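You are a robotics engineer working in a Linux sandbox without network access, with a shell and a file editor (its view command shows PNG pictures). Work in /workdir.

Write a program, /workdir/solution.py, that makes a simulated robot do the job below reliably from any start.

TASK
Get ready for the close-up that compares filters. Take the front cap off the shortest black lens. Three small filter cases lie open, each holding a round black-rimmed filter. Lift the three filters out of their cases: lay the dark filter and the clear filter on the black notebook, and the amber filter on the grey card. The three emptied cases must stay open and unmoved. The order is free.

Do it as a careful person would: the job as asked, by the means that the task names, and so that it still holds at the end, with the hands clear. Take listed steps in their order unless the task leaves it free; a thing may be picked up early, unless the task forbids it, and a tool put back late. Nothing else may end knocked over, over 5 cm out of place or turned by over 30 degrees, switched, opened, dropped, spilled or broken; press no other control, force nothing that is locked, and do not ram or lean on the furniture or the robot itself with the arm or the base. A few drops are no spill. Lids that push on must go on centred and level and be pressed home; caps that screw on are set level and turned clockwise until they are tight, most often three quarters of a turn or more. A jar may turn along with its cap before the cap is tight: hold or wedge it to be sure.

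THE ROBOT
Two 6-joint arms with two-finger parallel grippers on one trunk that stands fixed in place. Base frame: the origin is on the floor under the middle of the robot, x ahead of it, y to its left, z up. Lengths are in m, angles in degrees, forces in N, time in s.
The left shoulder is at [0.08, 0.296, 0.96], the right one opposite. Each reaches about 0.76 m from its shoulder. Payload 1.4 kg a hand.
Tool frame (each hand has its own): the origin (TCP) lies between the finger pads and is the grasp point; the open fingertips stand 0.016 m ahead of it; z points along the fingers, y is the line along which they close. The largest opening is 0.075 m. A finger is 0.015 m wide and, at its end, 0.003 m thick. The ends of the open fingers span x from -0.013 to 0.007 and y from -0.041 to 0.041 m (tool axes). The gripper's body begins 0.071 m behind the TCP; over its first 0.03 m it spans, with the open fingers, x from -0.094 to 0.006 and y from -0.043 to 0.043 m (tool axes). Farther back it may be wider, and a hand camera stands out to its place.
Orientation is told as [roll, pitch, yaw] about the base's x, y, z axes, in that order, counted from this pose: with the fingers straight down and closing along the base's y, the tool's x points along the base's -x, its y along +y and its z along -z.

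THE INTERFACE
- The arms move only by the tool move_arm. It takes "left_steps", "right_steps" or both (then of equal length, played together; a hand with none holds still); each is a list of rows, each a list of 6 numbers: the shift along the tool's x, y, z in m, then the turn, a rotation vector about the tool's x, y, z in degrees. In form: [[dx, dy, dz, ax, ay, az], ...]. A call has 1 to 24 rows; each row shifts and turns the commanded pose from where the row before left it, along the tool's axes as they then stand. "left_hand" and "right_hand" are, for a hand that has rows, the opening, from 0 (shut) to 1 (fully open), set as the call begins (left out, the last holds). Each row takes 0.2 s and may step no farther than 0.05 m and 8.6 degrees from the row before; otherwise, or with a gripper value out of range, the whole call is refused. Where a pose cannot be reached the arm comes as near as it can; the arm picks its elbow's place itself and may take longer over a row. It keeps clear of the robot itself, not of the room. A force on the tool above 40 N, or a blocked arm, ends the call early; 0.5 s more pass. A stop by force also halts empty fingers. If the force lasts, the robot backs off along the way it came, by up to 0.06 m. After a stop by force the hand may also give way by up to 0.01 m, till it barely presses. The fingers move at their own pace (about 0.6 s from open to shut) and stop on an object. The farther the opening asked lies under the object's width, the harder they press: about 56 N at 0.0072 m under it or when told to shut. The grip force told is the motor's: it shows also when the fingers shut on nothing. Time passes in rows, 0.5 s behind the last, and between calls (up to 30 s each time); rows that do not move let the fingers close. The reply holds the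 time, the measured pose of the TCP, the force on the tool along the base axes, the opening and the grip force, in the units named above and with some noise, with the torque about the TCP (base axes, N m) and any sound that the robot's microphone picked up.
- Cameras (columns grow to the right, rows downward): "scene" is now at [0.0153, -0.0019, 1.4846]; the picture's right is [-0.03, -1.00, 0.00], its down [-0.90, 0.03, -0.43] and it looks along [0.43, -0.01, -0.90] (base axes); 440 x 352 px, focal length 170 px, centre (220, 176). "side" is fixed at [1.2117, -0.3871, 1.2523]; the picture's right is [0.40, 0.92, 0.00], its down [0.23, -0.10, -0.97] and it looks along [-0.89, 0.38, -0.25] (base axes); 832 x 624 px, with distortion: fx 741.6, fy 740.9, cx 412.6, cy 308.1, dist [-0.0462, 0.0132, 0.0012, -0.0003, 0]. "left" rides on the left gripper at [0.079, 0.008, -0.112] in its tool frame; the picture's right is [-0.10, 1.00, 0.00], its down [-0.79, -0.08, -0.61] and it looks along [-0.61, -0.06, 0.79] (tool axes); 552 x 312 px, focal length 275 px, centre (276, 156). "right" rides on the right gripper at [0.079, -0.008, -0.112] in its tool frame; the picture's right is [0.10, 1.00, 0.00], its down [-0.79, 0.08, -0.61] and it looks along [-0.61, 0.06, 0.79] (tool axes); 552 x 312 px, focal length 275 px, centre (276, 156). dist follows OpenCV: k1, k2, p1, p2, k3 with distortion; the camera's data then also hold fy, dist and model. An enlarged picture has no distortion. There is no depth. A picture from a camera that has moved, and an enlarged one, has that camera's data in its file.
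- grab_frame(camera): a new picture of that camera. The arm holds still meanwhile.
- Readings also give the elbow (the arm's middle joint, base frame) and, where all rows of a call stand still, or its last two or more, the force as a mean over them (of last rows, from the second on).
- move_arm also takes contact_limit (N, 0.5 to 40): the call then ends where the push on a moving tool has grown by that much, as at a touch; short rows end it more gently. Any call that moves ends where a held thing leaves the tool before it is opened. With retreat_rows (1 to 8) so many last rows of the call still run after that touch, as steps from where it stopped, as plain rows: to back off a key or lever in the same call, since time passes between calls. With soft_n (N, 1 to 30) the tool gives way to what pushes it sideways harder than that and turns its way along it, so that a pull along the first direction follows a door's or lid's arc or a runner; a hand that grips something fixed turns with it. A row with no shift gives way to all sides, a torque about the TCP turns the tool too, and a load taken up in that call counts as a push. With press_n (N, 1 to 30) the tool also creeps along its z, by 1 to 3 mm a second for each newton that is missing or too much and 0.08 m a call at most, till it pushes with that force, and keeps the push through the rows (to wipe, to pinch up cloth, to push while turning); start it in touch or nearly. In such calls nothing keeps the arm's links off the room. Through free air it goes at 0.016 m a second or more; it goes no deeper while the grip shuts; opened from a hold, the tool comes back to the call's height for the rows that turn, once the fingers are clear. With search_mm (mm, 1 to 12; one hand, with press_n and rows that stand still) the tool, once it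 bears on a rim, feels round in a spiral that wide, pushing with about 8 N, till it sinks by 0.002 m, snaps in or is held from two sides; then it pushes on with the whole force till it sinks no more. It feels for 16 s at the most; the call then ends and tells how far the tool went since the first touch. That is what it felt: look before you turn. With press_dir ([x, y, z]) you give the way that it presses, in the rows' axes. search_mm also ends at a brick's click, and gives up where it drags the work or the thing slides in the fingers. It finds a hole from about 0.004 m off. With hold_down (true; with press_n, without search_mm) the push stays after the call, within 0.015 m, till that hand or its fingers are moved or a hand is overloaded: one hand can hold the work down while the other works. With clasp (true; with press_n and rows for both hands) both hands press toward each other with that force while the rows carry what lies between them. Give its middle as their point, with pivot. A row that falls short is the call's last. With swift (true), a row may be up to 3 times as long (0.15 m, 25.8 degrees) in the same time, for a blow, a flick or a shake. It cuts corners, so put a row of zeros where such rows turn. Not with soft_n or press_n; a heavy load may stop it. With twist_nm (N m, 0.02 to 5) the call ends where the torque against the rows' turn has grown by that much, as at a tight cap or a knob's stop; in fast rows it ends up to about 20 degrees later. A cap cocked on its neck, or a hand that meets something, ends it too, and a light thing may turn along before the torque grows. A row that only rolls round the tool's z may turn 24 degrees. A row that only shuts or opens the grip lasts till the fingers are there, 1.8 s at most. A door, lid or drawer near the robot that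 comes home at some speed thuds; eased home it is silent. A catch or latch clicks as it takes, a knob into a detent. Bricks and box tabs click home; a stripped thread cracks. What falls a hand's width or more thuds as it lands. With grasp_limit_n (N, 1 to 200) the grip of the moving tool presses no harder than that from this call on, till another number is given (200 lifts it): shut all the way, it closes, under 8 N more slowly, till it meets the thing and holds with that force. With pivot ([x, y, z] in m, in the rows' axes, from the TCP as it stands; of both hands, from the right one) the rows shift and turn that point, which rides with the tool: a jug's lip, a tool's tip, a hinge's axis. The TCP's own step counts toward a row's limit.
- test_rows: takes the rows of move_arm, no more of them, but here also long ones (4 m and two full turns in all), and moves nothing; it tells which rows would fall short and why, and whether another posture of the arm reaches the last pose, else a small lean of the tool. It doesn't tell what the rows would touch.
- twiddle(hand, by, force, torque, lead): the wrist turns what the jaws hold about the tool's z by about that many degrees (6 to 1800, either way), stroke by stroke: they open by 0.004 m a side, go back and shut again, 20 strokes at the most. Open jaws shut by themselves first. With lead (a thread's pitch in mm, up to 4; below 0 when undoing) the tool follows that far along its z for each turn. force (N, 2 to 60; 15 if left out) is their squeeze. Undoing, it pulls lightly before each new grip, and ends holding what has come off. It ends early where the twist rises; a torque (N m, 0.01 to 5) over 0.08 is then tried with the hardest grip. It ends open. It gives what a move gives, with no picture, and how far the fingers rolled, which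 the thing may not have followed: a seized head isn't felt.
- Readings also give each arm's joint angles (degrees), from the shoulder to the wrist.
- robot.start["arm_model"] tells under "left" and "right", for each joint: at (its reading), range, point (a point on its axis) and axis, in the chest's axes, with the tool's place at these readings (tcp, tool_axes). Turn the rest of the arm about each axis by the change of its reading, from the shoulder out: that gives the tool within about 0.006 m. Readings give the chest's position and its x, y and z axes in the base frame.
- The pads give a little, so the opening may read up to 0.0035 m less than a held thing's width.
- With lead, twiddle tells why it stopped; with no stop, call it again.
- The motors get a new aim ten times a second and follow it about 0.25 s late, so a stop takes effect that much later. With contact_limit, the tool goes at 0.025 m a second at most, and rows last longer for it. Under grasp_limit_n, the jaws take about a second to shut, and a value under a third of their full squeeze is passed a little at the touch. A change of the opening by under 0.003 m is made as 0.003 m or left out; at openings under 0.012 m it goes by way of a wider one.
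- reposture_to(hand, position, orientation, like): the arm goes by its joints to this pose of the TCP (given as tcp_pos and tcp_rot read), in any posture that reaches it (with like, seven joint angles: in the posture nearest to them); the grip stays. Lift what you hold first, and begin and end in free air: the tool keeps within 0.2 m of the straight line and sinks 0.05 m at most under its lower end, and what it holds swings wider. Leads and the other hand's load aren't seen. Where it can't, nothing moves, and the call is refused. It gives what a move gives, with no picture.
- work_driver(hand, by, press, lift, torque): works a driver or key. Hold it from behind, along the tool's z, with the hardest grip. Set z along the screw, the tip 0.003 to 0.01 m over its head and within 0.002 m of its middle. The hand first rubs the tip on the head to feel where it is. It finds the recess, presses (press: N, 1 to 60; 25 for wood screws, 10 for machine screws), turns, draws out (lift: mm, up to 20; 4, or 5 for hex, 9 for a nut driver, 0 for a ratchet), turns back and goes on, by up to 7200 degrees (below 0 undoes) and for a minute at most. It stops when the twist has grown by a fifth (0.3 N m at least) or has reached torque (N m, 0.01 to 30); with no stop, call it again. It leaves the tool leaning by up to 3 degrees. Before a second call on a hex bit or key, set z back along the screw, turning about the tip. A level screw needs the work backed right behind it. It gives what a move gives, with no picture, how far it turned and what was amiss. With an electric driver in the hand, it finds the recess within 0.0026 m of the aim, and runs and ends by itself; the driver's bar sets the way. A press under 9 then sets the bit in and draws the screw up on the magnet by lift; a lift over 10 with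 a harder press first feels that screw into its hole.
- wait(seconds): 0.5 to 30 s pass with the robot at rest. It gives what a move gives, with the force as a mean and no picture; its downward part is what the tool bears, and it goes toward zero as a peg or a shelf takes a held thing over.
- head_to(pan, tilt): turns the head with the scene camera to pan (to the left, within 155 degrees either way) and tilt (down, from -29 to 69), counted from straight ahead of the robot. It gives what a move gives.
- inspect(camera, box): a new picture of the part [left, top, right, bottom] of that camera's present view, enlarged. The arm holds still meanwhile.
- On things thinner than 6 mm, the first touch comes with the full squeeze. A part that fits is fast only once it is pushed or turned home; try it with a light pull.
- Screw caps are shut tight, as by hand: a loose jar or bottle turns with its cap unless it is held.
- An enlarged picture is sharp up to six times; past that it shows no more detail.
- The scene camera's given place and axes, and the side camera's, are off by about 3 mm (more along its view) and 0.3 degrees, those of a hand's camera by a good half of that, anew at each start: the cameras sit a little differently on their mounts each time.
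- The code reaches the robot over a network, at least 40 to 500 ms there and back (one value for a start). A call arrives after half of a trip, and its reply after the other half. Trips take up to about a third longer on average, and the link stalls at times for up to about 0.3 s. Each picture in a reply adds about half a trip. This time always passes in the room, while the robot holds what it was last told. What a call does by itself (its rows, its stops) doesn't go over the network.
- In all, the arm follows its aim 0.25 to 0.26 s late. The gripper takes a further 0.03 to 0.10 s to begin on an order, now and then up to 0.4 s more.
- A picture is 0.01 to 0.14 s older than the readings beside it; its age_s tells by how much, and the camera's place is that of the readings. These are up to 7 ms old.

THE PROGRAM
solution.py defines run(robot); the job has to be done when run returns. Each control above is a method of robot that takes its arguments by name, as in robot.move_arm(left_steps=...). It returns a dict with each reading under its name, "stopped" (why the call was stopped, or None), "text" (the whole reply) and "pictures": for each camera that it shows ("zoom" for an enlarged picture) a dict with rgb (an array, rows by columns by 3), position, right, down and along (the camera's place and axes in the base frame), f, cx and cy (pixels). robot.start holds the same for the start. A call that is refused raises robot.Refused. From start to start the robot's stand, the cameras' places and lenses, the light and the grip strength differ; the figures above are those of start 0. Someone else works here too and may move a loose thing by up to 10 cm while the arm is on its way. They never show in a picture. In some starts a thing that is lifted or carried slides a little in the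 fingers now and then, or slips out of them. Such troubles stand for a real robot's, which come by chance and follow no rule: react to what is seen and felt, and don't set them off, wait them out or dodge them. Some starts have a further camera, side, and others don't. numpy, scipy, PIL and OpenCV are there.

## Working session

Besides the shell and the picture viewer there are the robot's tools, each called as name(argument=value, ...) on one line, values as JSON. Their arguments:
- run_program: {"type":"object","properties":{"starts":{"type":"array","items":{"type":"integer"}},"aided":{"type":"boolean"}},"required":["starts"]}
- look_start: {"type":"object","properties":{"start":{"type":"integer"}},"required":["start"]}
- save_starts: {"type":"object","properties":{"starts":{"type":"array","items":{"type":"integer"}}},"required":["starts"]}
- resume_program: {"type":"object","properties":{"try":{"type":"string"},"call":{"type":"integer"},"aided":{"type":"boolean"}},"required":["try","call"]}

Start 0 reads:
time_s: 0.0
left_tcp_pos: [0.3008, 0.246, 0.8848]
left_tcp_rot: [0.3, -0.5, 0.1]
left_ft_force: [0.6, 0.6, 0.1]
left_ft_torque: [-0.01, 0.0, -0.01]
left_gripper_width: 0.0751
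left_finger_force: 0.0
left_joint angles: [11.0, 7.6, 0.0, 118.6, 53.4, 90.4, 11.1]
left_elbow: [0.1139, 0.29, 1.222]
right_tcp_pos: [0.3001, -0.2461, 0.8844]
right_tcp_rot: [-0.3, -0.4, 0.0]
right_ft_force: [-0.1, -0.8, 0.0]
right_ft_torque: [0.0, 0.0, 0.02]
right_gripper_width: 0.0751
right_finger_force: 0.1
right_joint angles: [11.0, 7.6, 0.0, 118.7, 53.4, 90.4, 11.0]
right_elbow: [0.1141, -0.2899, 1.222]
chest position: [0.0, -0.0002, 0.96]
chest axes: [[1.0, 0.0, 0.0], [0.0, 1.0, 0.0], [0.0, 0.0, 1.0]]
head pan, tilt: [-1.8, 64.4]
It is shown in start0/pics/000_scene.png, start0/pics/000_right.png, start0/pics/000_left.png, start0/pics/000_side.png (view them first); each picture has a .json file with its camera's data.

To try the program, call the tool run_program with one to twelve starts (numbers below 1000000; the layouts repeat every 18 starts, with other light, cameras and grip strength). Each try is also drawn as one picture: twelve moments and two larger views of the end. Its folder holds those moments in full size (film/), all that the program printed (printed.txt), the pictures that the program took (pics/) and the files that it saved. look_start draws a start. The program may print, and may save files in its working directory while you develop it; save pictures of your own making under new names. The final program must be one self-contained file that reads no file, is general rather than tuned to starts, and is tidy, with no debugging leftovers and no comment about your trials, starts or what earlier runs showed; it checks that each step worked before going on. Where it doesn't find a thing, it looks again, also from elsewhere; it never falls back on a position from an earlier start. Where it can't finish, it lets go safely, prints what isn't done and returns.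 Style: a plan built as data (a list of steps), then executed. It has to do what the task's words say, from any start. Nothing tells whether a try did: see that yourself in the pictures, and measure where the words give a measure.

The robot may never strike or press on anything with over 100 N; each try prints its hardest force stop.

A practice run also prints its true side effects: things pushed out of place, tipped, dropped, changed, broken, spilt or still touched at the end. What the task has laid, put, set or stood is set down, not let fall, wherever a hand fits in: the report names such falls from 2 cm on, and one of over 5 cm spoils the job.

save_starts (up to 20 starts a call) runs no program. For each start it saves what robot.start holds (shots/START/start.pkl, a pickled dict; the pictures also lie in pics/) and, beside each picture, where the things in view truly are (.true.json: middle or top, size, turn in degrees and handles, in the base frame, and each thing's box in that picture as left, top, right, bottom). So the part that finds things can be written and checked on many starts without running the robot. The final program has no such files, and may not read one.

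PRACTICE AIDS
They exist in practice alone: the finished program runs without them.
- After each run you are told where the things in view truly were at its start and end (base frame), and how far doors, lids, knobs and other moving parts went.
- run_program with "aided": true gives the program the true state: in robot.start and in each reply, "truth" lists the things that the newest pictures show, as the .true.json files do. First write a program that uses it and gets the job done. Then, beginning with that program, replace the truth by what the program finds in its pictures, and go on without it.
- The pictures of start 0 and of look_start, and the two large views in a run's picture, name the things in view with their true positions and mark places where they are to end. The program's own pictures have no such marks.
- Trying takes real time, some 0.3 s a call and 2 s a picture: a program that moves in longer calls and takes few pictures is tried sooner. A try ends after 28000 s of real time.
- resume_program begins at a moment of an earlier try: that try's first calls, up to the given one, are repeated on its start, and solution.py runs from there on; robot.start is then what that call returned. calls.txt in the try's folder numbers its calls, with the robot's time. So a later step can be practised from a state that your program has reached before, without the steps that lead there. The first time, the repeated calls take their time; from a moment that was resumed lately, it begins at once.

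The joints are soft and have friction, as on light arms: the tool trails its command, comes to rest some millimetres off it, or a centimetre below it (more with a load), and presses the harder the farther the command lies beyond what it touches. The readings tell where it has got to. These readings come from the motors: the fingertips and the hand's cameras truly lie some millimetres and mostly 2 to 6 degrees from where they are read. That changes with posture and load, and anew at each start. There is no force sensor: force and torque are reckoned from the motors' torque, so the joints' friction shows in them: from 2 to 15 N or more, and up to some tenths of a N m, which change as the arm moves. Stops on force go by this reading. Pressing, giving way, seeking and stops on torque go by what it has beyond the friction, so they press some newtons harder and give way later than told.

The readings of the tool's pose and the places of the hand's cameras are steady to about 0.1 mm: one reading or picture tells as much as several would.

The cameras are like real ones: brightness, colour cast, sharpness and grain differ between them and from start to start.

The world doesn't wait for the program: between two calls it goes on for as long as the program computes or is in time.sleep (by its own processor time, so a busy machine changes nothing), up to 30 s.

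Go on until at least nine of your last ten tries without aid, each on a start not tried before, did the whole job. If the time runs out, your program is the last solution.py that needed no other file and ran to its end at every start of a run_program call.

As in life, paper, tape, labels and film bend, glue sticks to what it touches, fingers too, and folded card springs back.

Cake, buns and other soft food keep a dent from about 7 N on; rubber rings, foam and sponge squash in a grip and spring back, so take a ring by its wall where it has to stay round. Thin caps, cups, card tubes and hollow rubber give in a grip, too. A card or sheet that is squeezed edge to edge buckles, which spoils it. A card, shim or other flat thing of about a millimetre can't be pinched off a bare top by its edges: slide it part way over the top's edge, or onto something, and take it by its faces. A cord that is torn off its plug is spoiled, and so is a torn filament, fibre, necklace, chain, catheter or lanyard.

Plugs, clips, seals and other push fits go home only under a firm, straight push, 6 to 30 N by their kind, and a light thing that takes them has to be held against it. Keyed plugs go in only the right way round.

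```bash
cd /workdir; ls -laR . | head -50; for f in start0/pics/*.json; do echo $f; cat $f; echo; done; nproc; free -g; python3 -c "import cv2, numpy, scipy; print(cv2.__version__, numpy.__version__, scipy.__version__)"; pip list 2>/dev/null
```

```text
.:
total 16
drwxr-xr-x  4 agent agent 4096 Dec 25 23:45 .
drwxr-xr-x 22 root  root  4096 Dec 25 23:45 ..
drwxr-xr-x  2 agent agent 4096 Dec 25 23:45 pics
drwxr-xr-x  3 agent agent 4096 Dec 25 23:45 start0

./pics:
total 8
drwxr-xr-x 2 agent agent 4096 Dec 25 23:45 .
drwxr-xr-x 4 agent agent 4096 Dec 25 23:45 ..

./start0:
total 12
drwxr-xr-x 3 agent agent 4096 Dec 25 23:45 .
drwxr-xr-x 4 agent agent 4096 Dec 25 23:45 ..
drwxr-xr-x 2 agent agent 4096 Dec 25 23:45 pics

./start0/pics:
total 1260
drwxr-xr-x 2 agent agent   4096 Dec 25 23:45 .
drwxr-xr-x 3 agent agent   4096 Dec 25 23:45 ..
-rw-r--r-- 1 agent agent    198 Jan  1  1970 000_left.json
-rw-r--r-- 1 agent agent 189960 Jan  1  1970 000_left.png
-rw-r--r-- 1 agent agent    199 Jan  1  1970 000_right.json
-rw-r--r-- 1 agent agent 241377 Jan  1  1970 000_right.png
-rw-r--r-- 1 agent agent    200 Jan  1  1970 000_scene.json
-rw-r--r-- 1 agent agent 233130 Jan  1  1970 000_scene.png
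-rw-r--r-- 1 agent agent    277 Jan  1  1970 000_side.json
-rw-r--r-- 1 agent agent 596089 Jan  1  1970 000_side.png
start0/pics/000_left.json
{"position": [0.2211, 0.2535, 0.9974], "right": [0.0961, 0.9954, 0.0072], "down": [0.7812, -0.0798, 0.6192], "along": [0.617, -0.0539, -0.7852], "f": 275.0, "cx": 276.0, "cy": 156.0, "age_s": 0.034}
start0/pics/000_right.json
{"position": [0.2203, -0.2535, 0.9966], "right": [-0.0959, 0.9954, -0.0065], "down": [0.7827, 0.0795, 0.6174], "along": [0.615, 0.0541, -0.7866], "f": 275.0, "cx": 276.0, "cy": 156.0, "age_s": 0.022}
start0/pics/000_scene.json
{"position": [0.0153, -0.0019, 1.4846], "right": [-0.0323, -0.9995, 0.0], "down": [-0.9017, 0.0291, -0.4314], "along": [0.4312, -0.0139, -0.9022], "f": 169.6, "cx": 220.0, "cy": 176.0, "age_s": 0.049}
start0/pics/000_side.json
{"position": [1.2117, -0.3871, 1.2523], "right": [0.3964, 0.9181, 0.0], "down": [0.2329, -0.1006, -0.9673], "along": [-0.8881, 0.3834, -0.2537], "f": 741.6, "cx": 412.6, "cy": 308.1, "fy": 740.9, "dist": [-0.0462, 0.0132, 0.0012, -0.0003, 0], "model": "radial", "age_s": 0.074}
2
               total        used        free      shared  buff/cache   available
Mem:               3           0           3           0           0           3
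Swap:              0           0           0
4.12.0 2.3.5 1.16.1
```

View /workdir/start0/pics/000_scene.png

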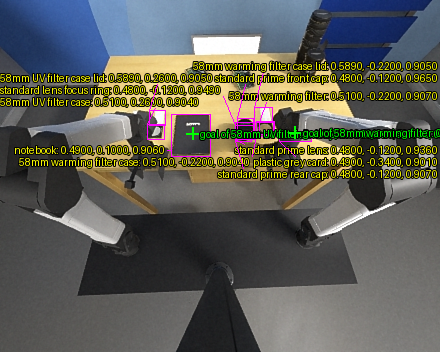

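View /workdir/start0/pics/000_side.png

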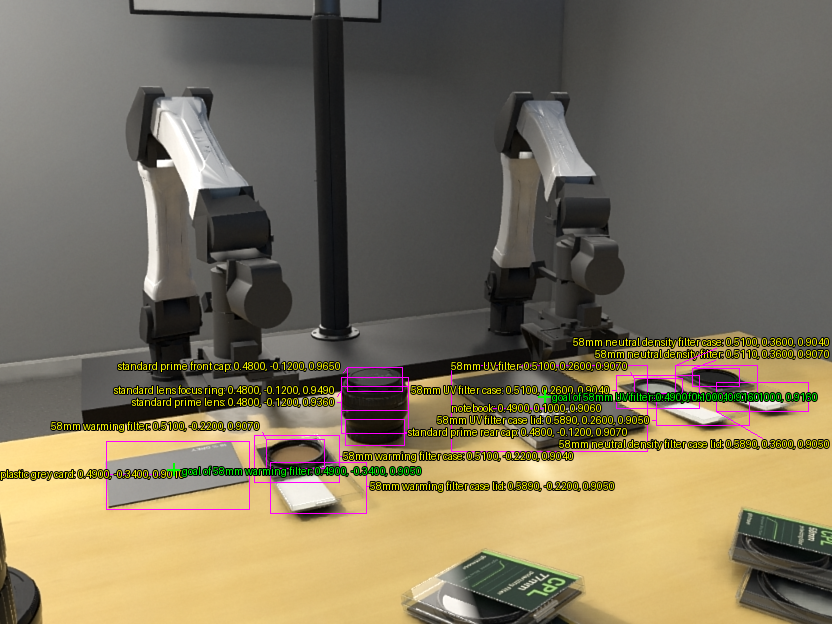

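View /workdir/start0/pics/000_left.png

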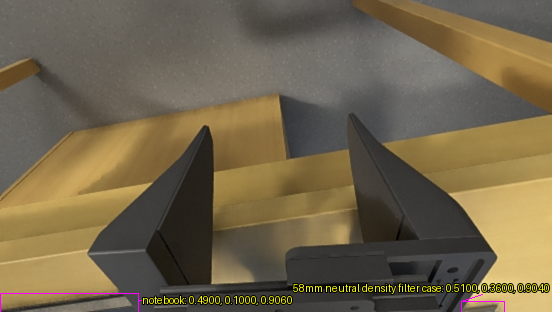

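View /workdir/start0/pics/000_right.png

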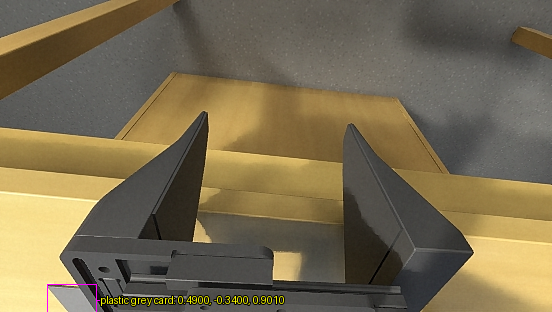

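save_starts(starts=[0,1,2,3,4,5,6,7,8,9,10,11,12,13,14,15,16,17])

```text
shots/0: start.pkl, pics/000_scene.true.json, pics/000_right.true.json, pics/000_left.true.json, pics/000_side.true.json
shots/1: start.pkl, pics/000_scene.true.json, pics/000_right.true.json, pics/000_left.true.json, pics/000_side.true.json
shots/2: start.pkl, pics/000_scene.true.json, pics/000_right.true.json, pics/000_left.true.json, pics/000_side.true.json
shots/3: start.pkl, pics/000_scene.true.json, pics/000_right.true.json, pics/000_left.true.json, pics/000_side.true.json
shots/4: start.pkl, pics/000_scene.true.json, pics/000_right.true.json, pics/000_left.true.json, pics/000_side.true.json
shots/5: start.pkl, pics/000_scene.true.json, pics/000_right.true.json, pics/000_left.true.json, pics/000_side.true.json
shots/6: start.pkl, pics/000_scene.true.json, pics/000_right.true.json, pics/000_left.true.json, pics/000_side.true.json
shots/7: start.pkl, pics/000_scene.true.json, pics/000_right.true.json, pics/000_left.true.json, pics/000_side.true.json
shots/8: start.pkl, pics/000_scene.true.json, pics/000_right.true.json, pics/000_left.true.json, pics/000_side.true.json
shots/9: start.pkl, pics/000_scene.true.json, pics/000_right.true.json, pics/000_left.true.json, pics/000_side.true.json
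shots/10: start.pkl, pics/000_scene.true.json, pics/000_right.true.json, pics/000_left.true.json, pics/000_side.true.json
shots/11: start.pkl, pics/000_scene.true.json, pics/000_right.true.json, pics/000_left.true.json, pics/000_side.true.json
shots/12: start.pkl, pics/000_scene.true.json, pics/000_right.true.json, pics/000_left.true.json, pics/000_side.true.json
shots/13: start.pkl, pics/000_scene.true.json, pics/000_right.true.json, pics/000_left.true.json, pics/000_side.true.json
shots/14: start.pkl, pics/000_scene.true.json, pics/000_right.true.json, pics/000_left.true.json, pics/000_side.true.json
shots/15: start.pkl, pics/000_scene.true.json, pics/000_right.true.json, pics/000_left.true.json, pics/000_side.true.json
shots/16: start.pkl, pics/000_scene.true.json, pics/000_right.true.json, pics/000_left.true.json, pics/000_side.true.json
shots/17: start.pkl, pics/000_scene.true.json, pics/000_right.true.json, pics/000_left.true.json, pics/000_side.true.json
```

look_start(start=1)

```text
time_s: 0.0
left_tcp_pos: [0.3002, 0.2433, 0.8851]
left_tcp_rot: [-0.6, -0.4, 0.0]
left_ft_force: [-0.2, 0.2, 0.3]
left_ft_torque: [-0.03, 0.03, 0.0]
left_gripper_width: 0.0751
left_finger_force: 0.1
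left_joint angles: [11.0, 7.5, 0.0, 118.6, 53.4, 89.5, 10.9]
left_elbow: [0.114, 0.2901, 1.2218]
right_tcp_pos: [0.3001, -0.2462, 0.8844]
right_tcp_rot: [-0.2, -0.3, 0.0]
right_ft_force: [-1.0, -0.6, -0.4]
right_ft_torque: [0.0, 0.0, 0.06]
right_gripper_width: 0.0751
right_finger_force: 0.0
right_joint angles: [10.9, 7.6, 0.0, 118.7, 53.4, 90.3, 10.9]
right_elbow: [0.114, -0.29, 1.2223]
chest position: [-0.0, 0.0002, 0.9599]
chest axes: [[1.0, 0.0, 0.0], [0.0, 1.0, 0.0], [0.0, 0.0, 1.0]]
head pan, tilt: [0.3, 59.1]
pictures: runs/002_start1/pics/000_scene.png, runs/002_start1/pics/000_right.png, runs/002_start1/pics/000_left.png, runs/002_start1/pics/000_side.png
```

```bash
cd /workdir; ls shots/0 shots/0/pics; cat shots/0/pics/000_scene.true.json; echo; cat shots/0/pics/000_side.true.json; python3 -c "
import pickle
d=pickle.load(open('shots/0/start.pkl','rb'))
for k,v in d.items():
    if k!='pictures': print(k,':',v)
for k,v in d['pictures'].items(): print(k,{a:(b if a!='rgb' else b.shape) for a,b in v.items()})
"
```

```text
shots/0:
pics
start.pkl

shots/0/pics:
000_left.json
000_left.png
000_left.true.json
000_right.json
000_right.png
000_right.true.json
000_scene.json
000_scene.png
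000_scene.true.json
000_side.json
000_side.png
000_side.true.json
{"time_s": 0.0, "things": [{"name": "standard prime lens", "centre": [0.48, -0.12, 0.936], "size": [0.074, 0.074, 0.055], "yaw": -90.0, "tilt": 0, "foot_top_z": [0.908, 0.963], "box": [235, 122, 254, 139]}, {"name": "58mm neutral density filter", "centre": [0.511, 0.36, 0.907], "size": [0.06, 0.06, 0.007], "yaw": 115.0, "tilt": 0, "foot_top_z": [0.903, 0.91]}, {"name": "notebook", "centre": [0.49, 0.1, 0.906], "size": [0.155, 0.21, 0.013], "yaw": -90.0, "tilt": 0, "foot_top_z": [0.9, 0.913], "box": [171, 114, 210, 156]}, {"name": "58mm UV filter", "centre": [0.51, 0.26, 0.907], "size": [0.06, 0.06, 0.007], "yaw": 55.0, "tilt": 0, "foot_top_z": [0.903, 0.91]}, {"name": "58mm warming filter", "centre": [0.51, -0.22, 0.907], "size": [0.06, 0.06, 0.007], "yaw": 115.0, "tilt": 0, "foot_top_z": [0.903, 0.91], "box": [259, 122, 273, 134]}, {"name": "plastic grey card", "centre": [0.49, -0.34, 0.901], "size": [0.13, 0.1, 0.002], "yaw": -90.0, "tilt": 0, "foot_top_z": [0.9, 0.902], "box": [279, 134, 311, 141]}, {"name": "58mm UV filter case", "centre": [0.51, 0.26, 0.904], "size": [0.071, 0.078, 0.007], "yaw": 90.0, "tilt": 0, "foot_top_z": [0.9, 0.907], "box": [147, 124, 164, 139]}, {"name": "58mm warming filter case", "centre": [0.51, -0.22, 0.904], "size": [0.071, 0.078, 0.007], "yaw": 90.0, "tilt": 0, "foot_top_z": [0.9, 0.907], "box": [256, 121, 274, 136]}, {"name": "standard prime rear cap", "centre": [0.48, -0.12, 0.907], "size": [0.067, 0.067, 0.014], "yaw": -90.0, "tilt": 0, "foot_top_z": [0.9, 0.914], "box": [235, 133, 251, 141]}, {"name": "standard lens focus ring", "centre": [0.48, -0.12, 0.949], "handles": [[0.48, -0.12, 0.949]], "moves": "turns", "axis": [0.0, 0.0, 1.0], "pivot": [0.48, -0.12, 0.949],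 "now": 0.0, "shut_open": [0.0, 110.0], "box": [235, 125, 254, 135]}, {"name": "standard prime front cap", "centre": [0.48, -0.12, 0.965], "size": [0.06, 0.06, 0.008], "yaw": -90.0, "tilt": 0, "foot_top_z": [0.961, 0.969], "box": [237, 118, 253, 131]}, {"name": "58mm neutral density filter case", "centre": [0.51, 0.36, 0.904], "size": [0.071, 0.078, 0.007], "yaw": 90.0, "tilt": 0, "foot_top_z": [0.9, 0.907]}, {"name": "58mm UV filter case lid", "centre": [0.589, 0.26, 0.905], "handles": [[0.628, 0.26, 0.911]], "moves": "turns", "axis": [0.0, 1.0, 0.0], "pivot": [0.549, 0.26, 0.907], "now": 175.0, "shut_open": [0.0, 175.0], "box": [149, 110, 165, 125]}, {"name": "58mm warming filter case lid", "centre": [0.589, -0.22, 0.905], "handles": [[0.628, -0.22, 0.911]], "moves": "turns", "axis": [0.0, 1.0, 0.0], "pivot": [0.549, -0.22, 0.907], "now": 175.0, "shut_open": [0.0, 175.0], "box": [254, 107, 272, 122]}, {"name": "58mm neutral density filter case lid", "centre": [0.589, 0.36, 0.905], "handles": [[0.628, 0.36, 0.911]], "moves": "turns", "axis": [0.0, 1.0, 0.0], "pivot": [0.549, 0.36, 0.907], "now": 175.0, "shut_open": [0.0, 175.0]}]}
{"time_s": 0.0, "things": [{"name": "standard prime lens", "centre": [0.48, -0.12, 0.936], "size": [0.074, 0.074, 0.055], "yaw": -90.0, "tilt": 0, "foot_top_z": [0.908, 0.963], "box": [341, 377, 408, 433]}, {"name": "58mm neutral density filter", "centre": [0.511, 0.36, 0.907], "size": [0.06, 0.06, 0.007], "yaw": 115.0, "tilt": 0, "foot_top_z": [0.903, 0.91], "box": [692, 368, 739, 386]}, {"name": "notebook", "centre": [0.49, 0.1, 0.906], "size": [0.155, 0.21, 0.013], "yaw": -90.0, "tilt": 0, "foot_top_z": [0.9, 0.913], "box": [451, 365, 647, 451]}, {"name": "58mm UV filter", "centre": [0.51, 0.26, 0.907], "size": [0.06, 0.06, 0.007], "yaw": 55.0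, "tilt": 0, "foot_top_z": [0.903, 0.91], "box": [634, 378, 682, 398]}, {"name": "58mm warming filter", "centre": [0.51, -0.22, 0.907], "size": [0.06, 0.06, 0.007], "yaw": 115.0, "tilt": 0, "foot_top_z": [0.903, 0.91], "box": [266, 439, 324, 468]}, {"name": "plastic grey card", "centre": [0.49, -0.34, 0.901], "size": [0.13, 0.1, 0.002], "yaw": -90.0, "tilt": 0, "foot_top_z": [0.9, 0.902], "box": [106, 441, 249, 509]}, {"name": "58mm UV filter case", "centre": [0.51, 0.26, 0.904], "size": [0.071, 0.078, 0.007], "yaw": 90.0, "tilt": 0, "foot_top_z": [0.9, 0.907], "box": [616, 375, 699, 408]}, {"name": "58mm warming filter case", "centre": [0.51, -0.22, 0.904], "size": [0.071, 0.078, 0.007], "yaw": 90.0, "tilt": 0, "foot_top_z": [0.9, 0.907], "box": [254, 435, 339, 482]}, {"name": "standard prime rear cap", "centre": [0.48, -0.12, 0.907], "size": [0.067, 0.067, 0.014], "yaw": -90.0, "tilt": 0, "foot_top_z": [0.9, 0.914], "box": [345, 419, 404, 445]}, {"name": "standard lens focus ring", "centre": [0.48, -0.12, 0.949], "handles": [[0.48, -0.12, 0.949]], "moves": "turns", "axis": [0.0, 0.0, 1.0], "pivot": [0.48, -0.12, 0.949], "now": 0.0, "shut_open": [0.0, 110.0], "box": [341, 386, 408, 410]}, {"name": "standard prime front cap", "centre": [0.48, -0.12, 0.965], "size": [0.06, 0.06, 0.008], "yaw": -90.0, "tilt": 0, "foot_top_z": [0.961, 0.969], "box": [347, 367, 402, 391]}, {"name": "58mm neutral density filter case", "centre": [0.51, 0.36, 0.904], "size": [0.071, 0.078, 0.007], "yaw": 90.0, "tilt": 0, "foot_top_z": [0.9, 0.907], "box": [675, 365, 757, 395]}, {"name": "58mm UV filter case lid", "centre": [0.589, 0.26, 0.905], "handles": [[0.628, 0.26, 0.911]], "moves": "turns", "axis": [0.0, 1.0, 0.0], "pivot": [0.549, 0.26, 0.907], "now": 175.0, "shut_open": [0.0, 175.0], "box":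 [656, 393, 749, 425]}, {"name": "58mm warming filter case lid", "centre": [0.589, -0.22, 0.905], "handles": [[0.628, -0.22, 0.911]], "moves": "turns", "axis": [0.0, 1.0, 0.0], "pivot": [0.549, -0.22, 0.907], "now": 175.0, "shut_open": [0.0, 175.0], "box": [270, 462, 366, 513]}, {"name": "58mm neutral density filter case lid", "centre": [0.589, 0.36, 0.905], "handles": [[0.628, 0.36, 0.911]], "moves": "turns", "axis": [0.0, 1.0, 0.0], "pivot": [0.549, 0.36, 0.907], "now": 175.0, "shut_open": [0.0, 175.0], "box": [716, 382, 808, 411]}]}stopped : None
text : time_s: 0.0
left_tcp_pos: [0.3008, 0.246, 0.8848]
left_tcp_rot: [0.3, -0.5, 0.1]
left_ft_force: [0.6, 0.6, 0.1]
left_ft_torque: [-0.01, 0.0, -0.01]
left_gripper_width: 0.0751
left_finger_force: 0.0
left_joint angles: [11.0, 7.6, 0.0, 118.6, 53.4, 90.4, 11.1]
left_elbow: [0.1139, 0.29, 1.222]
right_tcp_pos: [0.3001, -0.2461, 0.8844]
right_tcp_rot: [-0.3, -0.4, 0.0]
right_ft_force: [-0.1, -0.8, 0.0]
right_ft_torque: [0.0, 0.0, 0.02]
right_gripper_width: 0.0751
right_finger_force: 0.1
right_joint angles: [11.0, 7.6, 0.0, 118.7, 53.4, 90.4, 11.0]
right_elbow: [0.1141, -0.2899, 1.222]
chest position: [0.0, -0.0002, 0.96]
chest axes: [[1.0, 0.0, 0.0], [0.0, 1.0, 0.0], [0.0, 0.0, 1.0]]
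head pan, tilt: [-1.8, 64.4]
time_s : 0.0
left_tcp_pos : [0.3008, 0.246, 0.8848]
left_tcp_rot : [0.3, -0.5, 0.1]
left_ft_force : [0.6, 0.6, 0.1]
left_ft_torque : [-0.01, 0.0, -0.01]
left_gripper_width : 0.0751
left_finger_force : 0.0
left_joint angles : [11.0, 7.6, 0.0, 118.6, 53.4, 90.4, 11.1]
left_elbow : [0.1139, 0.29, 1.222]
right_tcp_pos : [0.3001, -0.2461, 0.8844]
right_tcp_rot : [-0.3, -0.4, 0.0]
right_ft_force : [-0.1, -0.8, 0.0]
right_ft_torque : [0.0, 0.0, 0.02]
right_gripper_width : 0.0751
right_finger_force : 0.1
right_joint angles : [11.0, 7.6, 0.0, 118.7, 53.4, 90.4, 11.0]
right_elbow : [0.1141, -0.2899, 1.222]
chest position : [0.0, -0.0002, 0.96]
chest axes : [[1.0, 0.0, 0.0], [0.0, 1.0, 0.0], [0.0, 0.0, 1.0]]
head pan, tilt : [-1.8, 64.4]
arm_model : {'left': {'at': [10.99, 7.57, 0.0, 118.61, 53.39, 90.43, 11.08], 'range': [[-148.0, 173.0], [-88.0, 118.0], [0.0, 0.0], [2.0, 175.0], [-88.0, 88.0], [2.0, 178.0], [-118.0, 118.0]], 'point': [[0.06, 0.3, -0.0409], [0.0796, 0.2962, 0.0], [0.0796, 0.2962, 0.0], [0.1138, 0.2895, 0.2617], [0.3427, 0.2451, 0.1655], [0.382, 0.2375, 0.0918], [0.3435, 0.2452, 0.0562]], 'axis': [[0.0, 0.0, -1.0], [0.1906, 0.9817, 0.0], [0.0, 0.0, 0.0], [0.1906, 0.9817, 0.0], [0.1906, 0.9817, 0.0], [0.9817, -0.1906, 0.0076], [-0.0088, -0.0059, 0.9999]], 'slides': [False, False, False, False, False, False, False], 'tcp': [0.3007, 0.2459, -0.0752], 'tool_axes': [[-1.0, -0.0016, -0.0088], [-0.0016, 1.0, 0.0059], [0.0088, 0.0059, -0.9999]]}, 'right': {'at': [10.97, 7.6, 0.0, 118.7, 53.39, 90.41, 11.02], 'range': [[-148.0, 173.0], [-88.0, 118.0], [0.0, 0.0], [2.0, 175.0], [-88.0, 88.0], [2.0, 178.0], [-118.0, 118.0]], 'point': [[0.06, -0.3, -0.0409], [0.0796, -0.2962, 0.0], [0.0796, -0.2962, 0.0], [0.1139, -0.2895, 0.2617], [0.3426, -0.2452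, 0.165], [0.3818, -0.2376, 0.0912], [0.3432, -0.2453, 0.0557]], 'axis': [[0.0, 0.0, 1.0], [-0.1903, 0.9817, 0.0], [0.0, 0.0, 0.0], [-0.1903, 0.9817, 0.0], [-0.1903, 0.9817, 0.0], [-0.9817, -0.1903, -0.0054], [0.0067, -0.006, -1.0]], 'slides': [False, False, False, False, False, False, False], 'tcp': [0.3001, -0.2461, -0.0756], 'tool_axes': [[-1.0, 0.0009, -0.0067], [0.0009, 1.0, -0.006], [0.0067, -0.006, -1.0]]}}
scene {'position': array([ 0.0153, -0.0019,  1.4846]), 'right': array([-0.0323, -0.9995,  0.    ]), 'down': array([-0.9017,  0.0291, -0.4314]), 'along': array([ 0.4312, -0.0139, -0.9022]), 'f': 169.6, 'cx': 220.0, 'cy': 176.0, 'age_s': 0.049, 'rgb': (352, 440, 3)}
right {'position': array([ 0.2203, -0.2535,  0.9966]), 'right': array([-0.0959,  0.9954, -0.0065]), 'down': array([0.7827, 0.0795, 0.6174]), 'along': array([ 0.615 ,  0.0541, -0.7866]), 'f': 275.0, 'cx': 276.0, 'cy': 156.0, 'age_s': 0.022, 'rgb': (312, 552, 3)}
left {'position': array([0.2211, 0.2535, 0.9974]), 'right': array([0.0961, 0.9954, 0.0072]), 'down': array([ 0.7812, -0.0798,  0.6192]), 'along': array([ 0.617 , -0.0539, -0.7852]), 'f': 275.0, 'cx': 276.0, 'cy': 156.0, 'age_s': 0.034, 'rgb': (312, 552, 3)}
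side {'position': array([ 1.2117, -0.3871,  1.2523]), 'right': array([0.3964, 0.9181, 0.    ]), 'down': array([ 0.2329, -0.1006, -0.9673]), 'along': array([-0.8881,  0.3834, -0.2537]), 'f': 741.6, 'cx': 412.6, 'cy': 308.1, 'fy': 740.9, 'dist': array([-0.0462,  0.0132,  0.0012, -0.0003,  0.    ]), 'model': 'radial', 'age_s': 0.074, 'rgb': (624, 832, 3)}
```

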